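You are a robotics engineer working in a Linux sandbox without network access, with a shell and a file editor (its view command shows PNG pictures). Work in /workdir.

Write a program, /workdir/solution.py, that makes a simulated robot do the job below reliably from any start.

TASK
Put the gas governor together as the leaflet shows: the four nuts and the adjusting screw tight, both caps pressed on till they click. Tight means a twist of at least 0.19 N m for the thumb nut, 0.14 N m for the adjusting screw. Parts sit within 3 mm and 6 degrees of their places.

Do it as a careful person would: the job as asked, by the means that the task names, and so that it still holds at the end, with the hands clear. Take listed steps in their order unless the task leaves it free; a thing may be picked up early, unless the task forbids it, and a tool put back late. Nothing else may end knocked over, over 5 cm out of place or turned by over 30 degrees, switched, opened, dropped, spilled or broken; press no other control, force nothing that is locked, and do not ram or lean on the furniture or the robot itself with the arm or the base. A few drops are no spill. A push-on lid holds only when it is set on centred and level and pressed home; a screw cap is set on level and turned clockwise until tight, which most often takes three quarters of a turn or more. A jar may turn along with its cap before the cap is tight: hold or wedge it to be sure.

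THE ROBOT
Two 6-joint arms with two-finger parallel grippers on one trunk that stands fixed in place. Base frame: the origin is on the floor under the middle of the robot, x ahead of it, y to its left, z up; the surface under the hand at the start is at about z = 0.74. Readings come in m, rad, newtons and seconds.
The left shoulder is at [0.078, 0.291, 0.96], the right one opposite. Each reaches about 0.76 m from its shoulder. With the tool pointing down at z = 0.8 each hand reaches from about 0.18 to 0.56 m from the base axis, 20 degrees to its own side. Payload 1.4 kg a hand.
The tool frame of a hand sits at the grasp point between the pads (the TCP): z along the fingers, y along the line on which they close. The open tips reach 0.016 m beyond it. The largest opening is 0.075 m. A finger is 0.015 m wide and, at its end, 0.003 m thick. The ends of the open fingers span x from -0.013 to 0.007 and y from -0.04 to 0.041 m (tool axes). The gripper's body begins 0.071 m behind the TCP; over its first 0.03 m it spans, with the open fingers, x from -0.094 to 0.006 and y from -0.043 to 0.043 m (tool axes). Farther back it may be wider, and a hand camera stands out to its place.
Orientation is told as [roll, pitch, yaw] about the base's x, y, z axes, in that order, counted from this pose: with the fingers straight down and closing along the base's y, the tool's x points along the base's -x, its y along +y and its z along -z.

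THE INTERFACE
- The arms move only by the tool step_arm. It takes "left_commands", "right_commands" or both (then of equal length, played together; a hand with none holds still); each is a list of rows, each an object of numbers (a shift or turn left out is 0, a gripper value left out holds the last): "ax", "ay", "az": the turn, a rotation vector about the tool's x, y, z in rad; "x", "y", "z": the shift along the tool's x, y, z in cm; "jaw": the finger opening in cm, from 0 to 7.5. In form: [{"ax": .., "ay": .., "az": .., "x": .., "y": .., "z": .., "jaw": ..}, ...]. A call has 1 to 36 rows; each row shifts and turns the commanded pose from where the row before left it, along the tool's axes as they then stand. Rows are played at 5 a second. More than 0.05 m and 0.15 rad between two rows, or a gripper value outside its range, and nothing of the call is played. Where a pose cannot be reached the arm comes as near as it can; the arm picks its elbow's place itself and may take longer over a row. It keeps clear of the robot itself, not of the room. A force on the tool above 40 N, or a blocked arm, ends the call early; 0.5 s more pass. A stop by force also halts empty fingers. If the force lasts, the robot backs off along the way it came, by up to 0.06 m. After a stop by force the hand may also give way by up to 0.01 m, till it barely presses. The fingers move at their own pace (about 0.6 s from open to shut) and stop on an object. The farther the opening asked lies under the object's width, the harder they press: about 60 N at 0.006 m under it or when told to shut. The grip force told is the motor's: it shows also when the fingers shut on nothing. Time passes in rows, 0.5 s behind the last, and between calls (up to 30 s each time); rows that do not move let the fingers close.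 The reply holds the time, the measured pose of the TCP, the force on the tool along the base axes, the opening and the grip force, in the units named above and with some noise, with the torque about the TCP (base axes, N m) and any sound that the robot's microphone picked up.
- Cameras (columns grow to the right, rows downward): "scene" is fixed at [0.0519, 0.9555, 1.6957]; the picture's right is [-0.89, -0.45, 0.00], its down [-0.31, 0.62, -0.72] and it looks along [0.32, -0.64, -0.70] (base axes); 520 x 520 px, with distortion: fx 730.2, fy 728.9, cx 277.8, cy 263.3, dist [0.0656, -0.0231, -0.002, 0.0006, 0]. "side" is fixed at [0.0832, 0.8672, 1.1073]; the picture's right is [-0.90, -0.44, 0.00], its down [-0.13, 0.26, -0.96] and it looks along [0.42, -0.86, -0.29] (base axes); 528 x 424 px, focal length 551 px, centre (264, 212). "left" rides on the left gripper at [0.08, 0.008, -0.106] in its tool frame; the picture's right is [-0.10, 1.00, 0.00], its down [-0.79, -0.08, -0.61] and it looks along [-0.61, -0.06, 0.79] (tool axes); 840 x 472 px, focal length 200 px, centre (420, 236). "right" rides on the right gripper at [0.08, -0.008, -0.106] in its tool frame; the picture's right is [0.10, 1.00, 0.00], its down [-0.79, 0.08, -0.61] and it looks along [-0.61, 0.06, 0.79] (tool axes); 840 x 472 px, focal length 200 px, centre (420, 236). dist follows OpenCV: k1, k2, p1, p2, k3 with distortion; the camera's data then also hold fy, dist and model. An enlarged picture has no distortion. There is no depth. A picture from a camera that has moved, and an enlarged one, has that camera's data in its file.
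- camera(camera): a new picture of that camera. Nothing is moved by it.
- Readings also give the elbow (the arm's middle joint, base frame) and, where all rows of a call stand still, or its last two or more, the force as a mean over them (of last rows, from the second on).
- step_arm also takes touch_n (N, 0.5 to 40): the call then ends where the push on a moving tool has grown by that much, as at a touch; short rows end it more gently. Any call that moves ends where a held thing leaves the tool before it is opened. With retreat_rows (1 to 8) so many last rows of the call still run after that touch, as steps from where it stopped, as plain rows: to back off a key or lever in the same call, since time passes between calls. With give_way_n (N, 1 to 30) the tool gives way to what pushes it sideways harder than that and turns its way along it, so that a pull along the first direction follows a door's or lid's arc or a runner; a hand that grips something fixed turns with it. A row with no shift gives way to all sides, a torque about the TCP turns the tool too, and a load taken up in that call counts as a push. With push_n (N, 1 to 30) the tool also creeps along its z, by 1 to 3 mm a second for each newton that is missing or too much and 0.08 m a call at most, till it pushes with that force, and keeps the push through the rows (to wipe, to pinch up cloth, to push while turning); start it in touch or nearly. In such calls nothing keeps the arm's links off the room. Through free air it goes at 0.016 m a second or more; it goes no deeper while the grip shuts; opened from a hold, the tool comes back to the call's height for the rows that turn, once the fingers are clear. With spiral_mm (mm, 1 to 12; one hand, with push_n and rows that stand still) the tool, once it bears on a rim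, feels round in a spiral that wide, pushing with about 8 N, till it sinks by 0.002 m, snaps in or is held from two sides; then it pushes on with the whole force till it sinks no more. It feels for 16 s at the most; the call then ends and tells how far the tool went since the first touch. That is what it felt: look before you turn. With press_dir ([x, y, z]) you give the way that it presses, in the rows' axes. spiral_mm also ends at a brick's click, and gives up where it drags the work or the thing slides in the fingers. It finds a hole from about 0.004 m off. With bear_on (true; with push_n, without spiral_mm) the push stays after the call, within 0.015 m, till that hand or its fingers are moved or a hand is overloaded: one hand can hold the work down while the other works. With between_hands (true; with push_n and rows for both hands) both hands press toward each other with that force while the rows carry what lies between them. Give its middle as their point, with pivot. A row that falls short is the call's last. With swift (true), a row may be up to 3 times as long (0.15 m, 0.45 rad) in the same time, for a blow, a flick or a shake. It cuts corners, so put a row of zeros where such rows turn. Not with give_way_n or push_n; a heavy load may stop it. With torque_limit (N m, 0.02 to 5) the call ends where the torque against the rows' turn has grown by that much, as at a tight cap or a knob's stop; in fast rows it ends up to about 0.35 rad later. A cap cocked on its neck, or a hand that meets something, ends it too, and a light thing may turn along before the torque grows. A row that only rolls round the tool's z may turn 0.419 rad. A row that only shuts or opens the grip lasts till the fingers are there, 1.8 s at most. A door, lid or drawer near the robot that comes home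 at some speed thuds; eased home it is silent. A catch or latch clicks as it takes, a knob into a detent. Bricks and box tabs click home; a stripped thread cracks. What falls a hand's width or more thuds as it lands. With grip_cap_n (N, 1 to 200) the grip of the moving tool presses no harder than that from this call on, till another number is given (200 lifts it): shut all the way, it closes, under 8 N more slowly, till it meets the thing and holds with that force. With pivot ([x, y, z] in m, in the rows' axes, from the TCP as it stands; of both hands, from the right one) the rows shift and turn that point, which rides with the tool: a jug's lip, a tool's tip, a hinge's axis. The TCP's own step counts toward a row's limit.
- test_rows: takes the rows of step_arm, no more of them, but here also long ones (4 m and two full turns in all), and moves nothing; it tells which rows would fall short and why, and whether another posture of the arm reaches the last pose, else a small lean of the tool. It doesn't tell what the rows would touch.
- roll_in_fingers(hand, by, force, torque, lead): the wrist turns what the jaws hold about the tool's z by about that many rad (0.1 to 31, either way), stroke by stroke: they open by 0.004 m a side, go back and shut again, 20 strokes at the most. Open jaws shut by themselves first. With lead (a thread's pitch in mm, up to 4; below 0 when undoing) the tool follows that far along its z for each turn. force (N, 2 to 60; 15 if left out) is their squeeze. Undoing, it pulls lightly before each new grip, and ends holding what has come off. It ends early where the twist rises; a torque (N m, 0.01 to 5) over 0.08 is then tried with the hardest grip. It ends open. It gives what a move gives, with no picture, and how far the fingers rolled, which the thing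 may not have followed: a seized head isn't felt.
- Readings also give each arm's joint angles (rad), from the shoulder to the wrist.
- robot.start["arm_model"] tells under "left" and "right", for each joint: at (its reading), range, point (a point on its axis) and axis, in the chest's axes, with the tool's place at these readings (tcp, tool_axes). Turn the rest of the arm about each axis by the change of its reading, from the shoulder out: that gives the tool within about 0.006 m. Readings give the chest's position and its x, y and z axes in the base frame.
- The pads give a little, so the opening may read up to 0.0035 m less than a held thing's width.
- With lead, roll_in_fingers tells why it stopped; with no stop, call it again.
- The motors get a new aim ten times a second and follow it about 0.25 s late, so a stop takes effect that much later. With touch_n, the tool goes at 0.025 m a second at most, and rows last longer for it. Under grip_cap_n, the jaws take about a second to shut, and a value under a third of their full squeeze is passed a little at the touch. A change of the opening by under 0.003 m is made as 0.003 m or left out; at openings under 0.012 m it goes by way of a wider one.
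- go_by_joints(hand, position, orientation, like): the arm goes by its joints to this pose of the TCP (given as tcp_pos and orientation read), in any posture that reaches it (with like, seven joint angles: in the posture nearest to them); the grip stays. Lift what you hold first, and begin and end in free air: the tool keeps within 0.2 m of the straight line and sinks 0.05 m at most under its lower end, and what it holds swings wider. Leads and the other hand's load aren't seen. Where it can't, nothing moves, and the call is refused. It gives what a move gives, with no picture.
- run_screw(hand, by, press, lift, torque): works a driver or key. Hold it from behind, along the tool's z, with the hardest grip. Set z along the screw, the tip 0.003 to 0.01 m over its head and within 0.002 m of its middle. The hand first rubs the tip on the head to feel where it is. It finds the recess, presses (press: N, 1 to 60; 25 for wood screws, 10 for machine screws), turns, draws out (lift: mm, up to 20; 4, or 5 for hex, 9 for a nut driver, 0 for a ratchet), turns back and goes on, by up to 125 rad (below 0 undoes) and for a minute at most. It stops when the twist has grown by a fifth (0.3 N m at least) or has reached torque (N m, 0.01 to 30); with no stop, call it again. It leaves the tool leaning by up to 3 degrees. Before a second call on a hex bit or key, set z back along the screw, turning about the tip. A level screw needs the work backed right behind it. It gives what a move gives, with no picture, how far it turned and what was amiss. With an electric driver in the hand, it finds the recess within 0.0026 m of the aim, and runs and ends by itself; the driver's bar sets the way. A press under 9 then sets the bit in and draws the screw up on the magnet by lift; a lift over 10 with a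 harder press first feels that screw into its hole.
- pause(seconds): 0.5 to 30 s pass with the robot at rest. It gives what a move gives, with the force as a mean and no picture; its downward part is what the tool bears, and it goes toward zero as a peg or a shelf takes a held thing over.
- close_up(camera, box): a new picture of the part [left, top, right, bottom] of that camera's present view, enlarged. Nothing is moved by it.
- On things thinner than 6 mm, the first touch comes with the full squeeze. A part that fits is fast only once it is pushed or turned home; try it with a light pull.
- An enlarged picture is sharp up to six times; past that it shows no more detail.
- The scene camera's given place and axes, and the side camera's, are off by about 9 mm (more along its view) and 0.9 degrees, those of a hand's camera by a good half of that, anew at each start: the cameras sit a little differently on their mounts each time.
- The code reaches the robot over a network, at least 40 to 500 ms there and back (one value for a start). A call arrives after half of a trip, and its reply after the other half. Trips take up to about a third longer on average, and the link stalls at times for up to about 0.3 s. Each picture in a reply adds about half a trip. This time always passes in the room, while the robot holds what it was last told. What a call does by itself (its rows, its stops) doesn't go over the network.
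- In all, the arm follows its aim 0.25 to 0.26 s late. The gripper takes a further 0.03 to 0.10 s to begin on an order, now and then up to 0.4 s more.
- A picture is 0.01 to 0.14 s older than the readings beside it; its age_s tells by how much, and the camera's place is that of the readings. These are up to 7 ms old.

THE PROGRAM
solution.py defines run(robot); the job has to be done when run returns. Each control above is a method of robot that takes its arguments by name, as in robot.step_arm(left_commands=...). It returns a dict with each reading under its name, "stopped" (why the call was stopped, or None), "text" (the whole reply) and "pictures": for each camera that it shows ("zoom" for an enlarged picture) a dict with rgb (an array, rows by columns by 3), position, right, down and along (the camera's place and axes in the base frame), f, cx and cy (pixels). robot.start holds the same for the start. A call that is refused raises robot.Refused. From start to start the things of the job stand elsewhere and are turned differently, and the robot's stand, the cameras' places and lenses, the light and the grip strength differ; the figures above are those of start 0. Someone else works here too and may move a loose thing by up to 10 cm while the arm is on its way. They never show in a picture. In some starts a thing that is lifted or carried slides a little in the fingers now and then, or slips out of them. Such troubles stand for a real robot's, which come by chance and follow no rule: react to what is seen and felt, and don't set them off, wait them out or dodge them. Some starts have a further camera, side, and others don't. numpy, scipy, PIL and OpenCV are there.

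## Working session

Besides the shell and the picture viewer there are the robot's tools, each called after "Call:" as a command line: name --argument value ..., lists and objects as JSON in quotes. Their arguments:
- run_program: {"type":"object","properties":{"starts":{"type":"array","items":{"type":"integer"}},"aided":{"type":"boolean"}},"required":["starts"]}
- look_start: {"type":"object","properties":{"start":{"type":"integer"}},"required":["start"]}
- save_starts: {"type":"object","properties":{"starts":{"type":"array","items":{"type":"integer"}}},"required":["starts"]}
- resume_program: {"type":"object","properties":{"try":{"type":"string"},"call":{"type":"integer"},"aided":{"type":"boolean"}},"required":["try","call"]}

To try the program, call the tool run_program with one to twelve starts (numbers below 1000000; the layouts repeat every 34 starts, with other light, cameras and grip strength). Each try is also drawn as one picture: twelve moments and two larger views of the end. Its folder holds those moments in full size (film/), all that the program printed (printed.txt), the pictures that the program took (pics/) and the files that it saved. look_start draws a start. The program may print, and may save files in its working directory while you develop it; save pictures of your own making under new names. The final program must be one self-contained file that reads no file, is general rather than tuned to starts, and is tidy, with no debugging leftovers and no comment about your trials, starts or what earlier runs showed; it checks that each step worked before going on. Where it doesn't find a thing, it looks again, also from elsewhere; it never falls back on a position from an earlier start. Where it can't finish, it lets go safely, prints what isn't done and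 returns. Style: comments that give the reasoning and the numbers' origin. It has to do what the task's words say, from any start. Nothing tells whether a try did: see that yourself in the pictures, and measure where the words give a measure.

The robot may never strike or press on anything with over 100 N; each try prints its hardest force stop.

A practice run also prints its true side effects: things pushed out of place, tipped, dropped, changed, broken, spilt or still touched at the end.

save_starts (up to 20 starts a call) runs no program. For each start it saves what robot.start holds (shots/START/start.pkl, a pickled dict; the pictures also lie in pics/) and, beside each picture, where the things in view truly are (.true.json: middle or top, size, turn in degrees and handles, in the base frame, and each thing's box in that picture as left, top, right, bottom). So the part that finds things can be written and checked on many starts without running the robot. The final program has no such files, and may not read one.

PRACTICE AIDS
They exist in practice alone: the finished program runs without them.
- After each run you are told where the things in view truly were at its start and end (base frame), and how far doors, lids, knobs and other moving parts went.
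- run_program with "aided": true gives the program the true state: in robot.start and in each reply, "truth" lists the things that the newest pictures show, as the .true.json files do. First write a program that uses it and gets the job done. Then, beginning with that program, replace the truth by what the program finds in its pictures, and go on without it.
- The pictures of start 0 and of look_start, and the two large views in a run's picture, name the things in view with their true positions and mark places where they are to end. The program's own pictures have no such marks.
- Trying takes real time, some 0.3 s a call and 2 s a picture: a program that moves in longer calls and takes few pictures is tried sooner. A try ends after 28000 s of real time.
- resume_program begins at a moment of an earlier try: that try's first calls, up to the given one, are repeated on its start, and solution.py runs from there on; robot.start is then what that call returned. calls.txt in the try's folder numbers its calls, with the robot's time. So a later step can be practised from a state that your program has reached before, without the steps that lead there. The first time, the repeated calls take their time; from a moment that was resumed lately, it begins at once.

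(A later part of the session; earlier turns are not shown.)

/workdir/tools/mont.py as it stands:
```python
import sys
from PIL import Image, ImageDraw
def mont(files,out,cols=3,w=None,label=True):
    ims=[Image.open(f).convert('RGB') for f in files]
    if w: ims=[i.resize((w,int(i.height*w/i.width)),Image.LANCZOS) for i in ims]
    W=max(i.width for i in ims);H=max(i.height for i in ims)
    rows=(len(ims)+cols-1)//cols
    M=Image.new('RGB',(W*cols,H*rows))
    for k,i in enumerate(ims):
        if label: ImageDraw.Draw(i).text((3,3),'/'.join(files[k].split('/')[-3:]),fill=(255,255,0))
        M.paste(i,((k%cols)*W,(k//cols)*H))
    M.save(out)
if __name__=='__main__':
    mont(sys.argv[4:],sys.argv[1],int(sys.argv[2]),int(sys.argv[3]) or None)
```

View /workdir/view/a.png

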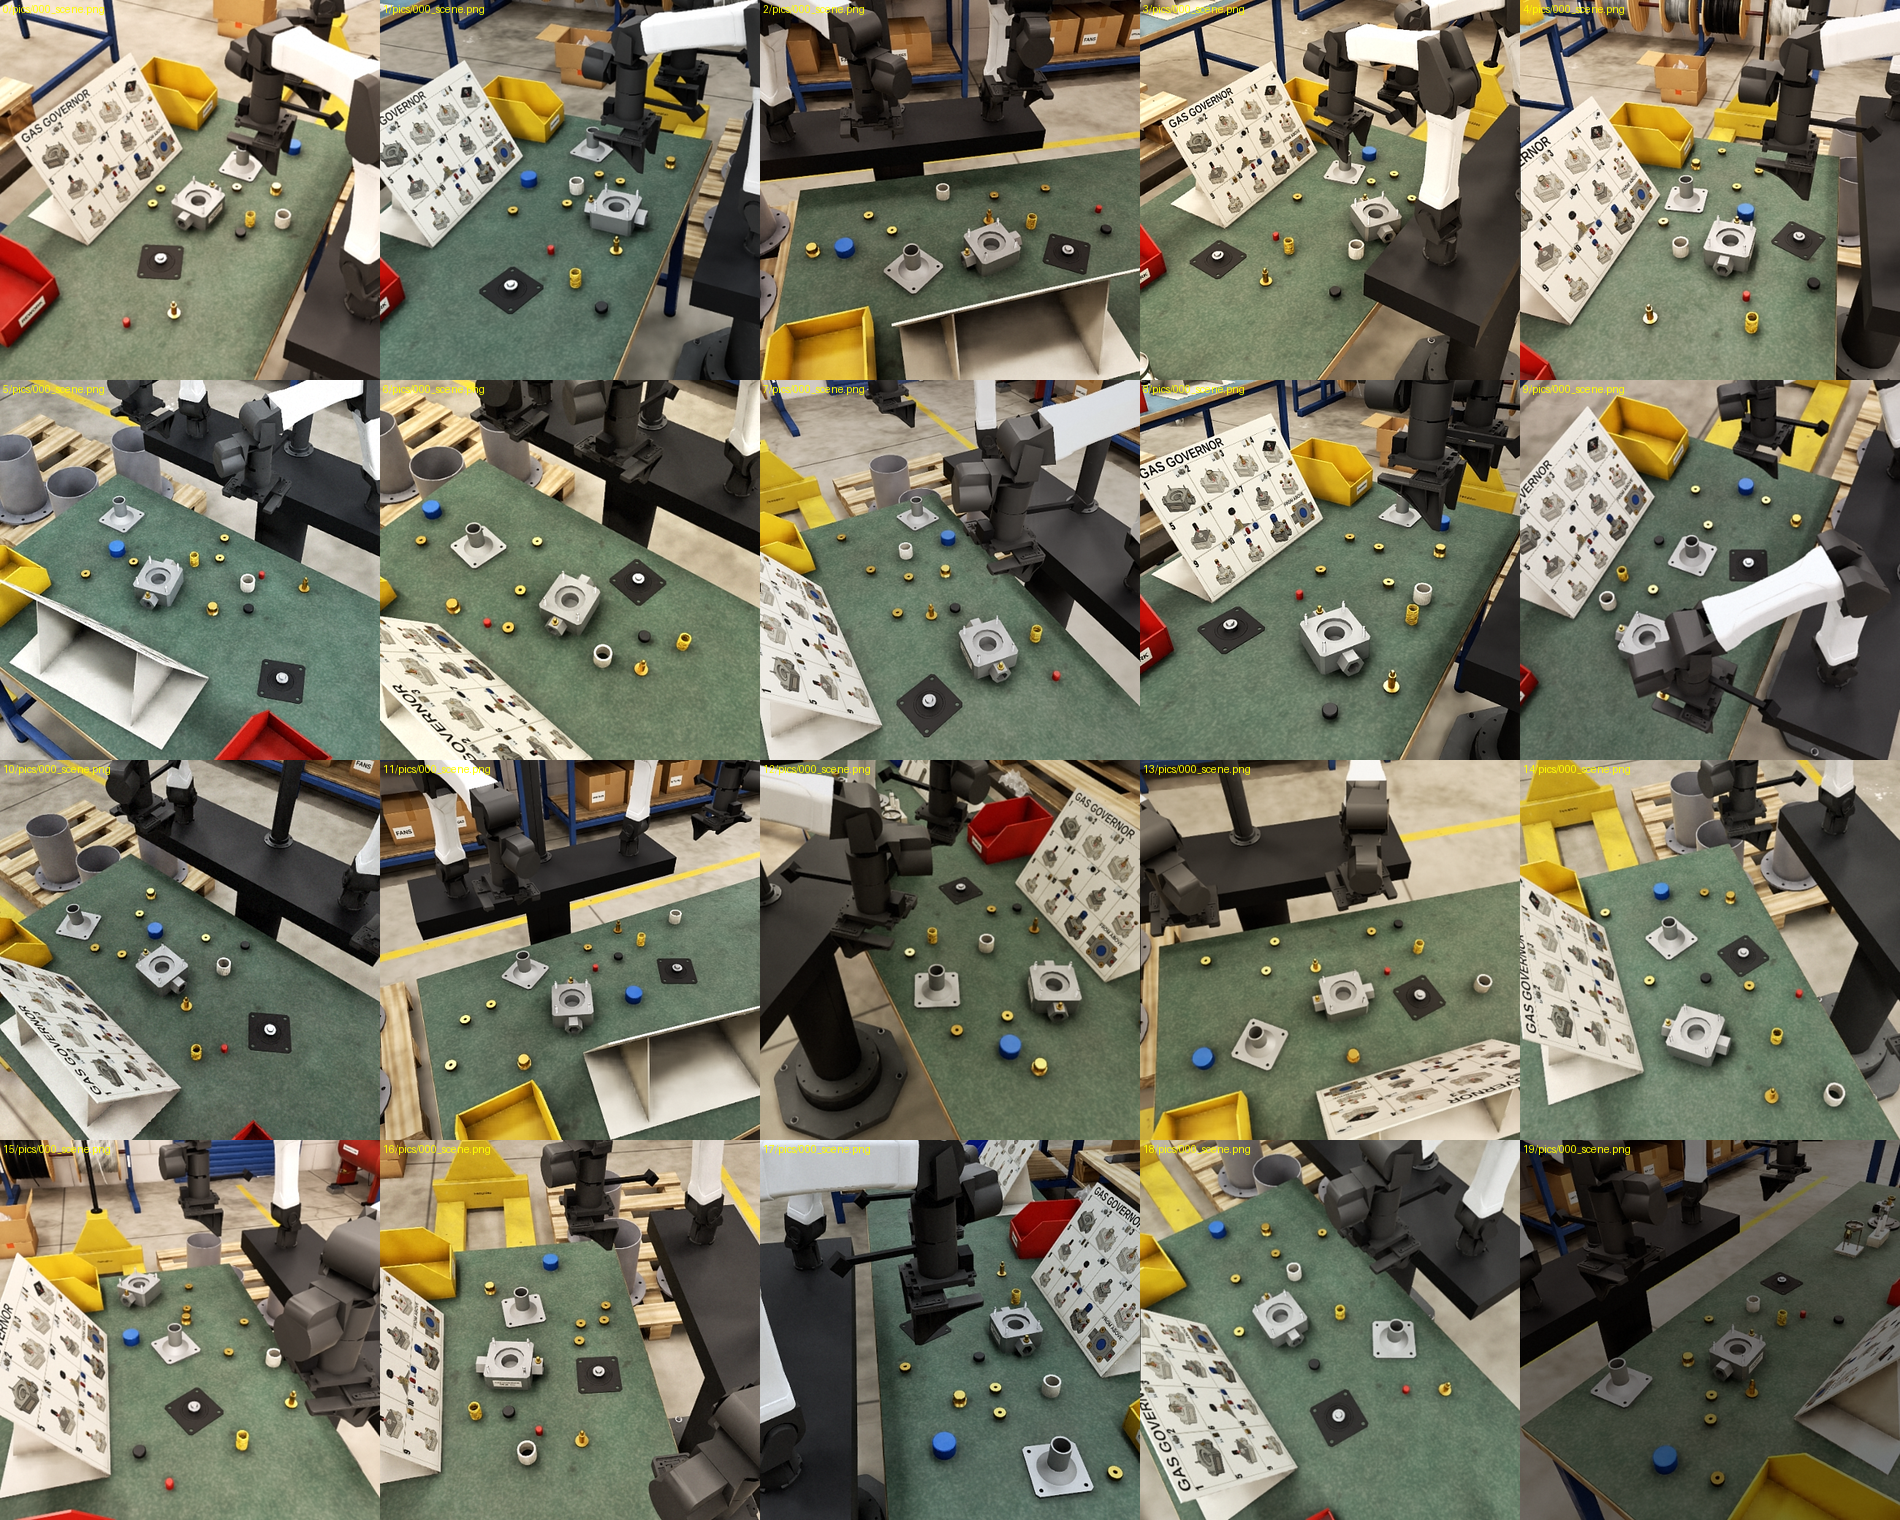

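```bash
cd /workdir; python3 - <<'E'
import pickle, json, numpy as np
from scipy.spatial.transform import Rotation as Ro
np.set_printoptions(precision=4,suppress=True,linewidth=170)
def zero_model(m):
    # undo the joint readings to get the zero-pose geometry
    P=np.array(m['point']);A=np.array(m['axis']);q=np.array(m['at']);T=np.array(m['tcp']);R=np.array(m['tool_axes']).T
    P=P.copy();A=A.copy()
    for i in range(7):
        if i==2: continue
        Rr=Ro.from_rotvec(-A[i]/np.linalg.norm(A[i])*q[i]).as_matrix()
        for j in range(i+1,7):
            P[j]=P[i]+Rr@(P[j]-P[i]);A[j]=Rr@A[j]
        T=P[i]+Rr@(T-P[i]);R=Rr@R
    return P,A,T,R
for i in [0,4,9]:
    s=pickle.load(open(f'shots/{i}/start.pkl','rb'))
    for h in ['left','right']:
        P,A,T,R=zero_model(s['arm_model'][h])
        print(i,h);print(np.c_[P,A]);print(T,R.ravel())
print(s['arm_model']['left']['range'],s['arm_model']['right']['range'])
for i in range(20):
    t=json.load(open(f'shots/{i}/pics/000_scene.true.json'))['things']
    out=[]
    for x in t:
        c=np.array(x['centre'][:2]);dl=np.linalg.norm(c-[.06,.3]);dr=np.linalg.norm(c-[.06,-.3])
        if 'swirl' in x['name']:continue
        out.append('%s %.2f/%.2f'%(x['name'].split()[-1][:4],dl,dr))
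    print(i,' '.join(out))
E
```

```text
0 left
[[ 0.06    0.3    -0.0409  0.      0.     -1.    ]
 [ 0.08    0.2999  0.      0.      1.      0.    ]
 [ 0.08    0.2999  0.      0.      0.      0.    ]
 [ 0.08    0.3     0.264   0.      1.      0.    ]
 [ 0.0199  0.2999  0.509   0.      1.     -0.    ]
 [-0.0197  0.3     0.583  -1.      0.     -0.    ]
 [ 0.0198  0.2647  0.583   0.      1.      0.0001]]
[0.0638 0.1337 0.583 ] [ 1.     -0.     -0.     -0.     -0.0001 -1.     -0.      1.     -0.0001]
0 right
[[ 0.06   -0.3    -0.0409  0.      0.      1.    ]
 [ 0.08   -0.3     0.     -0.0001  1.      0.    ]
 [ 0.08   -0.3     0.      0.      0.      0.    ]
 [ 0.08   -0.2999  0.264  -0.0001  1.      0.    ]
 [ 0.02   -0.3     0.5091 -0.0001  1.      0.    ]
 [-0.0195 -0.3     0.5831  1.      0.0001 -0.    ]
 [ 0.02   -0.2648  0.583  -0.0001  1.     -0.    ]]
[ 0.064  -0.1337  0.583 ] [ 1.     -0.0001 -0.0001  0.0001 -0.      1.     -0.0001 -1.     -0.    ]
4 left
[[ 0.06    0.3    -0.0409  0.      0.     -1.    ]
 [ 0.08    0.2999  0.      0.      1.      0.    ]
 [ 0.08    0.2999  0.      0.      0.      0.    ]
 [ 0.08    0.3     0.264   0.      1.      0.    ]
 [ 0.0199  0.3     0.509   0.      1.      0.    ]
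 [-0.0196  0.3     0.5829 -1.      0.      0.    ]
 [ 0.0199  0.2646  0.5829  0.      1.     -0.0001]]
[0.0639 0.1337 0.5829] [ 1.      0.0001 -0.     -0.      0.0001 -1.     -0.0001  1.      0.0001]
4 right
[[ 0.06   -0.3    -0.0409  0.      0.      1.    ]
 [ 0.08   -0.3    -0.      0.      1.      0.    ]
 [ 0.08   -0.3    -0.      0.      0.      0.    ]
 [ 0.08   -0.3     0.264   0.      1.      0.    ]
 [ 0.02   -0.3     0.5089  0.      1.     -0.    ]
 [-0.0195 -0.2999  0.5829  1.     -0.     -0.0001]
 [ 0.02   -0.2647  0.5829  0.0001  1.     -0.    ]]
[ 0.064  -0.1337  0.583 ] [ 1.      0.      0.0001 -0.     -0.      1.      0.     -1.     -0.    ]
9 left
[[ 0.06    0.3    -0.0409  0.      0.     -1.    ]
 [ 0.08    0.2999  0.      0.0001  1.      0.    ]
 [ 0.08    0.2999  0.      0.      0.      0.    ]
 [ 0.08    0.3     0.264   0.0001  1.     -0.    ]
 [ 0.0199  0.3     0.5089  0.0001  1.     -0.    ]
 [-0.0196  0.3     0.5829 -1.      0.0002 -0.0002]
 [ 0.0199  0.2646  0.5829  0.0001  1.     -0.0001]]
[0.0639 0.1337 0.5829] [ 1.     -0.0004 -0.0001 -0.0001  0.     -1.      0.0003  1.      0.0001]
9 right
[[ 0.06   -0.3    -0.0409  0.      0.      1.    ]
 [ 0.08   -0.3    -0.      0.      1.      0.    ]
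 [ 0.08   -0.3    -0.      0.      0.      0.    ]
 [ 0.08   -0.3     0.264   0.      1.     -0.    ]
 [ 0.02   -0.3     0.509   0.      1.      0.    ]
 [-0.0196 -0.3     0.583   1.     -0.     -0.0001]
 [ 0.02   -0.2647  0.583   0.      1.      0.0001]]
[ 0.0639 -0.1337  0.583 ] [ 1.     -0.      0.     -0.      0.0001  1.     -0.     -1.0001  0.0001]
[[-2.58309, 3.01942], [-1.53589, 2.05949], [0.0, 0.0], [0.03491, 3.05433], [-1.53589, 1.53589], [0.03491, 3.10669], [-2.05949, 2.05949]] [[-2.58309, 3.01942], [-1.53589, 2.05949], [0.0, 0.0], [0.03491, 3.05433], [-1.53589, 1.53589], [0.03491, 3.10669], [-2.05949, 2.05949]]
0 body 0.48/0.60 ring 0.34/0.43 spin 0.36/0.79 diap 0.44/0.74 spri 0.37/0.50 butt 0.35/0.54 cove 0.57/0.46 nut 0.57/0.71 nut 0.49/0.49 nut 0.69/0.50 nut 0.60/0.69 scre 0.45/0.39 cap 0.61/0.32 cap 0.46/0.88
1 body 0.35/0.58 ring 0.51/0.62 spin 0.29/0.66 diap 0.49/0.90 spri 0.36/0.79 butt 0.31/0.80 cove 0.64/0.54 nut 0.48/0.66 nut 0.46/0.50 nut 0.58/0.79 nut 0.52/0.54 scre 0.48/0.34 cap 0.62/0.73 cap 0.43/0.77
2 body 0.44/0.65 ring 0.27/0.46 spin 0.33/0.60 diap 0.46/0.81 spri 0.36/0.71 butt 0.45/0.89 cove 0.53/0.53 nut 0.46/0.32 nut 0.25/0.74 nut 0.24/0.60 nut 0.46/0.41 scre 0.62/0.35 cap 0.57/0.38 cap 0.40/0.87
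3 body 0.26/0.52 ring 0.21/0.62 spin 0.38/0.84 diap 0.51/0.91 spri 0.36/0.75 butt 0.22/0.74 cove 0.51/0.52 nut 0.45/0.38 nut 0.33/0.38 nut 0.43/0.46 nut 0.47/0.67 scre 0.52/0.27 cap 0.57/0.45 cap 0.41/0.76 leaf 0.65/0.80
4 body 0.38/0.68 ring 0.49/0.76 spin 0.52/0.92 diap 0.26/0.53 spri 0.33/0.80 butt 0.19/0.64 cove 0.57/0.67 nut 0.57/0.76 nut 0.52/0.44 nut 0.67/0.52 nut 0.50/0.52 scre 0.66/0.61 cap 0.41/0.56 cap 0.33/0.75
5 body 0.60/0.55 ring 0.39/0.55 spin 0.28/0.61 diap 0.54/0.84 spri 0.49/0.45 butt 0.43/0.63 cove 0.71/0.35 nut 0.42/0.45 nut 0.66/0.48 nut 0.78/0.58 nut 0.40/0.37 scre 0.51/0.62 cap 0.70/0.46 cap 0.34/0.53
6 body 0.47/0.63 ring 0.50/0.76 spin 0.48/0.80 diap 0.30/0.60 spri 0.39/0.78 butt 0.41/0.73 cove 0.62/0.46 nut 0.61/0.67 nut 0.76/0.51 nut 0.48/0.43 nut 0.55/0.58 scre 0.70/0.64 cap 0.75/0.42 cap 0.65/0.66
7 body 0.35/0.62 ring 0.60/0.38 spin 0.46/0.54 diap 0.50/0.76 spri 0.23/0.58 butt 0.41/0.51 cove 0.67/0.26 nut 0.55/0.45 nut 0.65/0.49 nut 0.55/0.57 nut 0.80/0.50 scre 0.46/0.39 cap 0.52/0.26 cap 0.25/0.69
8 body 0.36/0.79 ring 0.27/0.56 spin 0.25/0.78 diap 0.57/0.95 spri 0.25/0.63 butt 0.36/0.89 cove 0.60/0.48 nut 0.55/0.63 nut 0.50/0.72 nut 0.47/0.56 nut 0.35/0.60 scre 0.40/0.43 cap 0.52/0.38 cap 0.48/0.79
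9 body 0.41/0.77 ring 0.55/0.81 spin 0.36/0.81 diap 0.38/0.45 spri 0.56/0.75 butt 0.57/0.64 cove 0.48/0.57 nut 0.66/0.54 nut 0.48/0.69 nut 0.56/0.34 nut 0.54/0.51 scre 0.48/0.27 cap 0.62/0.40 cap 0.30/0.57
10 body 0.52/0.55 ring 0.36/0.54 spin 0.50/0.64 diap 0.40/0.74 spri 0.56/0.77 butt 0.28/0.48 cove 0.75/0.48 nut 0.38/0.43 nut 0.69/0.52 nut 0.62/0.51 nut 0.58/0.35 scre 0.57/0.26 cap 0.53/0.41 cap 0.50/0.77
11 body 0.64/0.51 ring 0.28/0.68 spin 0.30/0.50 diap 0.49/0.68 spri 0.36/0.57 butt 0.43/0.52 cove 0.58/0.32 nut 0.41/0.42 nut 0.90/0.53 nut 0.79/0.41 nut 0.72/0.38 scre 0.82/0.57 cap 0.58/0.61 cap 0.49/0.47
12 body 0.66/0.68 ring 0.45/0.59 spin 0.52/0.74 diap 0.28/0.69 spri 0.34/0.49 butt 0.46/0.75 cove 0.49/0.43 nut 0.39/0.69 nut 0.36/0.42 nut 0.61/0.45 nut 0.63/0.56 scre 0.76/0.62 cap 0.70/0.56 cap 0.19/0.54
13 body 0.44/0.63 ring 0.51/0.93 spin 0.36/0.52 diap 0.45/0.79 spri 0.33/0.76 butt 0.23/0.71 cove 0.59/0.55 nut 0.43/0.41 nut 0.23/0.63 nut 0.51/0.27 nut 0.34/0.39 scre 0.58/0.72 cap 0.68/0.51 cap 0.37/0.70
14 body 0.57/0.69 ring 0.33/0.72 spin 0.44/0.74 diap 0.51/0.43 spri 0.40/0.61 butt 0.57/0.55 cove 0.70/0.53 nut 0.90/0.66 nut 0.46/0.51 nut 0.71/0.38 nut 0.70/0.65 scre 0.64/0.33 cap 0.80/0.50 cap 0.35/0.49
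15 body 0.76/0.48 ring 0.28/0.44 spin 0.22/0.57 diap 0.43/0.65 spri 0.35/0.70 butt 0.55/0.80 cove 0.53/0.51 nut 0.39/0.45 nut 0.59/0.38 nut 0.68/0.32 nut 0.43/0.31 scre 0.56/0.41 cap 0.65/0.58 cap 0.51/0.83
16 body 0.61/0.58 ring 0.51/0.69 spin 0.40/0.60 diap 0.43/0.44 spri 0.63/0.70 butt 0.57/0.65 cove 0.70/0.48 nut 0.56/0.28 nut 0.56/0.37 nut 0.52/0.41 nut 0.53/0.32 scre 0.82/0.56 cap 0.78/0.40 cap 0.49/0.64
17 body 0.53/0.60 ring 0.65/0.52 spin 0.52/0.83 diap 0.31/0.51 spri 0.53/0.72 butt 0.48/0.47 cove 0.75/0.44 nut 0.83/0.53 nut 0.36/0.36 nut 0.55/0.43 nut 0.60/0.39 scre 0.52/0.35 cap 0.58/0.26 cap 0.29/0.62
18 body 0.48/0.64 ring 0.43/0.49 spin 0.33/0.85 diap 0.49/0.87 spri 0.33/0.61 butt 0.45/0.75 cove 0.26/0.70 nut 0.39/0.34 nut 0.59/0.56 nut 0.58/0.69 nut 0.49/0.44 scre 0.55/0.37 cap 0.68/0.46 cap 0.36/0.83
19 body 0.57/0.49 ring 0.39/0.56 spin 0.68/0.55 diap 0.35/0.70 spri 0.48/0.62 butt 0.58/0.77 cove 0.65/0.28 nut 0.74/0.50 nut 0.40/0.42 nut 0.87/0.58 nut 0.68/0.47 scre 0.56/0.38 cap 0.83/0.49 cap 0.50/0.68
```

```bash
cd /workdir; python3 tools/mont.py view/a.png 3 640 $(for i in 1 9 12 15 17 19; do echo shots/$i/pics/000_left.png shots/$i/pics/000_right.png; done)
```

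```text
(no output)
```

View /workdir/view/a.png

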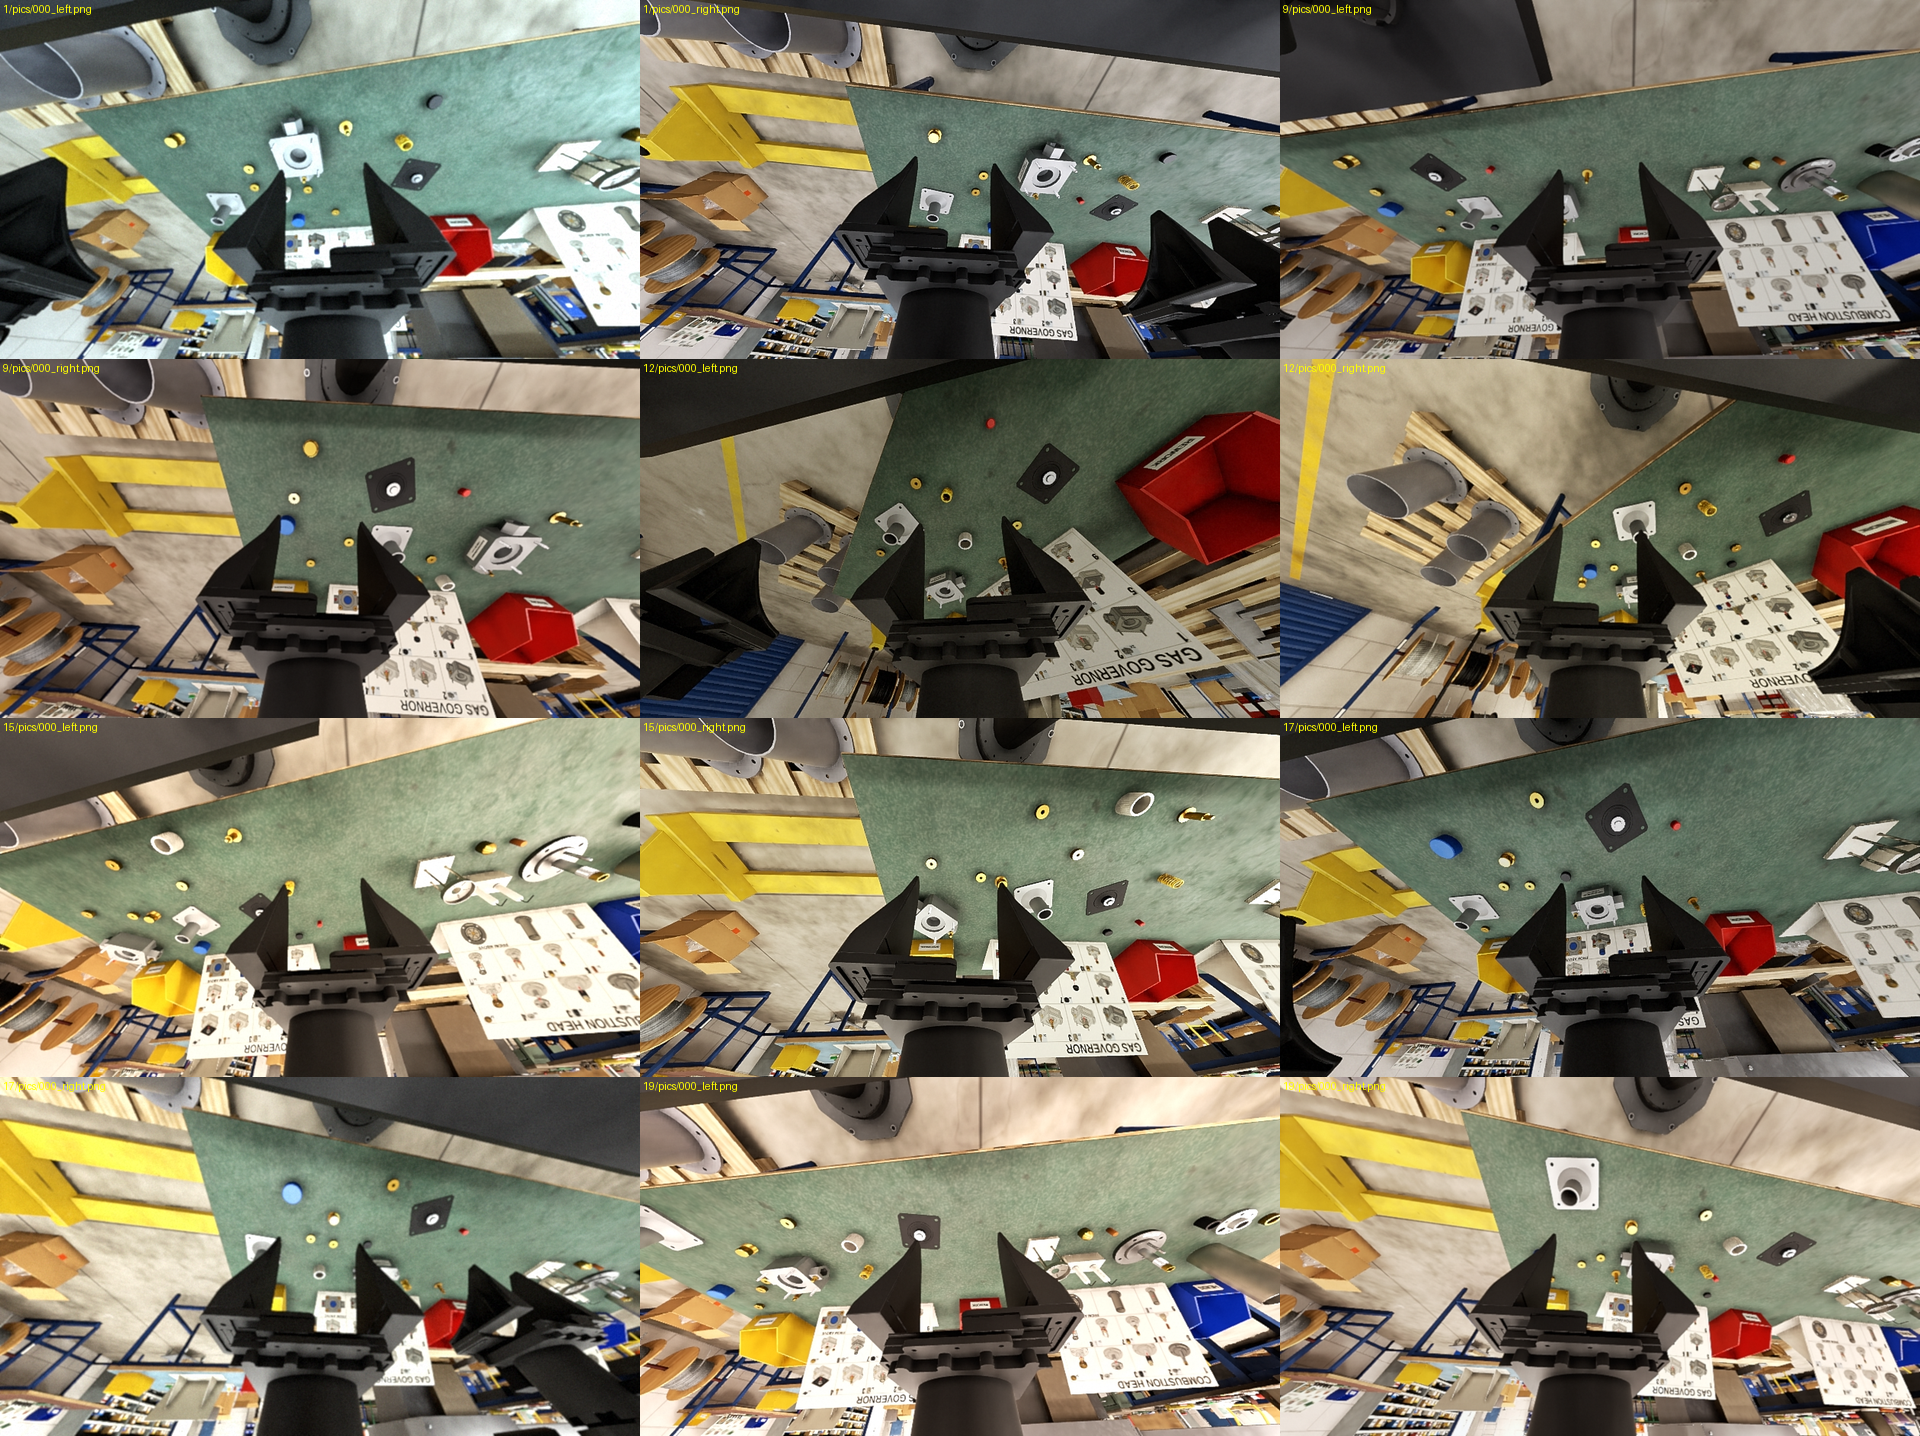

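```bash
cd /workdir; cat > solution.py <<'E'
import numpy as np, pickle, time, os
def run(robot):
    print(os.getcwd(), os.cpu_count())
    log=[]
    def st(rows,**k):
        t=time.time()
        r=robot.step_arm(left_commands=rows,**k)
        print(rows[0],len(rows),'->',r['left_tcp_pos'],r['left_orientation'],r['left_joint angles'],r['left_wrist_force'],r['time_s'],r['stopped'],list(r['pictures']),'%.2f'%(time.time()-t))
        return r
    r=st([{}]); print(r['text']); print(r.keys())
    st([{}])
    for i in range(12): st([{'z':0.1}])
    for i in range(12): st([{'z':-0.1}])
    for i in range(12): st([{'y':0.1}])
    for i in range(12): st([{'y':-0.1}])
    for i in range(12): st([{'x':0.1}])
    for i in range(12): st([{'x':-0.1}])
    r=st([{'z':2}]*4)
    r=st([{}]*3); print(r['text'])
    r=robot.pause(seconds=2); print(r['text'])
    r=robot.test_rows(left_commands=[{'x':-10}]*3); print(r)
    t=time.time(); r=robot.camera(camera='left'); print(time.time()-t, r['text'], r.keys())
    t=time.time(); r=robot.close_up(camera='left',box=[300.5,100.2,500,300]); print(time.time()-t, r['text'], {k:v for k,v in r['pictures']['zoom'].items() if k!='rgb'}, r['pictures']['zoom']['rgb'].shape)
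E
```

```text
(no output)
```

Call:
run_program --starts '[0]'

```text
start 0: the program ran to its end; ended at 71 s after 80 calls; force stops 0; side effects: none; picture: runs/004_start0/film.png
truly, at the start (base frame, m): governor body middle [0.5, 0.113, 0.775], turned -97.0 degrees; filter ring middle [0.297, 0.059, 0.756], turned 43.0 degrees; valve spindle middle [0.408, 0.408, 0.762], turned 124.0 degrees; diaphragm middle [0.504, 0.297, 0.75], turned 113.0 degrees; spring middle [0.367, 0.097, 0.759], turned -91.0 degrees; spring button middle [0.373, 0.141, 0.747], turned -89.0 degrees; governor cover middle [0.47, -0.093, 0.775], turned -90.0 degrees; thumb nut middle [0.613, 0.149, 0.746], turned 26.0 degrees; thumb nut middle [0.446, -0.003, 0.746], turned 119.0 degrees; thumb nut middle [0.546, -0.19, 0.746], turned 40.0 degrees; thumb nut middle [0.622, 0.092, 0.746], turned 66.0 degrees; adjusting screw middle [0.351, -0.039, 0.752], turned 51.0 degrees; dust cap middle [0.37, -0.223, 0.753], turned -128.0 degrees; test point cap middle [0.483, 0.474, 0.749], turned 118.0 degrees
truly, at the end (base frame, m): governor body middle [0.5, 0.113, 0.775], turned -97.0 degrees; filter ring middle [0.297, 0.059, 0.756], turned 43.0 degrees; valve spindle middle [0.408, 0.408, 0.762], turned 124.0 degrees; diaphragm middle [0.504, 0.297, 0.75], turned 113.0 degrees; spring middle [0.367, 0.097, 0.759], turned -91.0 degrees; spring button middle [0.373, 0.141, 0.747], turned -89.0 degrees; governor cover middle [0.47, -0.093, 0.775], turned -90.0 degrees; thumb nut middle [0.613, 0.149, 0.746], turned 26.0 degrees; thumb nut middle [0.446, -0.003, 0.746], turned 119.0 degrees; thumb nut middle [0.546, -0.19, 0.746], turned 40.0 degrees;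 thumb nut middle [0.622, 0.092, 0.746], turned 66.0 degrees; adjusting screw middle [0.351, -0.039, 0.752], turned 51.0 degrees; dust cap middle [0.37, -0.223, 0.753], turned -128.0 degrees; test point cap middle [0.483, 0.474, 0.749], turned 118.0 degrees
rientation: [0.002, -0.002, -0.002]
left_wrist_force: [0.5, -0.5, 1.1]
left_mean force: [-0.27, -0.4, 0.5]
left_moment: [0.02, 0.0, 0.02]
left_opening: 0.075
left_grasp_force: 0.1
left_joint angles: [0.468, 0.159, 0.0, 1.784, 1.197, 1.574, 0.466]
left_elbow: [0.1148, 0.272, 1.221]
right_tcp_pos: [0.2974, -0.1516, 0.972]
right_orientation: [0.003, 0.0, 0.001]
right_wrist_force: [-0.8, 0.2, 0.2]
right_mean force: [0.05, -0.19, -0.09]
right_moment: [-0.01, -0.02, 0.02]
right_opening: 0.075
right_grasp_force: 0.1
right_joint angles: [0.483, 0.175, 0.0, 1.667, 1.299, 1.567, 0.483]
right_elbow: [0.1178, -0.2691, 1.2201]
left joints allow a turn about the tool's z of: [2.618, -1.571]
chest position: [0.0001, 0.0001, 0.9599]
chest axes: [[1.0, 0.0, 0.0], [0.0, 1.0, 0.0], [0.0, 0.0, 1.0]]
time_s: 70.3
left_tcp_pos: [0.2947, 0.1598, 0.9469]
left_orientation: [0.002, -0.002, -0.002]
left_wrist_force: [-0.8, -0.4, 0.6]
left_mean force: [-0.21, -0.23, 0.5]
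left_moment: [0.01, 0.01, 0.01]
left_opening: 0.075
left_grasp_force: 0.1
left_joint angles: [0.468, 0.159, 0.0, 1.785, 1.197, 1.574, 0.466]
left_elbow: [0.1148, 0.272, 1.221]
right_tcp_pos: [0.2974, -0.1516, 0.972]
right_orientation: [0.003, 0.0, 0.001]
right_wrist_force: [0.9, -0.7, 0.5]
right_mean force: [0.04, -0.05, 0.04]
right_moment: [0.0, 0.0, 0.02]
right_opening: 0.075
right_grasp_force: 0.0
right_joint angles: [0.483, 0.175, 0.0, 1.667, 1.299, 1.567, 0.483]
right_elbow: [0.1178, -0.2691, 1.2201]
chest position: [0.0001, 0.0001, 0.9599]
chest axes: [[1.0, 0.0, 0.0], [0.0, 1.0, 0.0], [0.0, 0.0, 1.0]]
{'stopped': None, 'text': 'left hand would fall short: row 2, 3 (row 2: joint 4 at its end (1 is at the shoulder); short by 0.032 m and 0.0 rad; no clear posture reaches the last pose from here; it does with the tool turned by [0.0, -0.524, 0.0] rad about the base axes)', 'left hand would fall short': 'row 2, 3 (row 2: joint 4 at its end (1 is at the shoulder); short by 0.032 m and 0.0 rad; no clear posture reaches the last pose from here; it does with the tool turned by [0.0, -0.524, 0.0] rad about the base axes)', 'pictures': {}}
0.4685065746307373 taken dict_keys(['stopped', 'text', 'taken', 'pictures'])
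0.41917872428894043 2.36 times; it has an f, cx and cy of its own {'position': array([0.2145, 0.1667, 1.0532]), 'right': array([0.1004, 0.995 , 0.0023]), 'down': array([ 0.7855, -0.0806,  0.6137]), 'along': array([ 0.6107, -0.0598, -0.7895]), 'f': 473.2, 'cx': 466.7, 'cy': 320.8, 'age_s': 0.114} (472, 840, 3)
```

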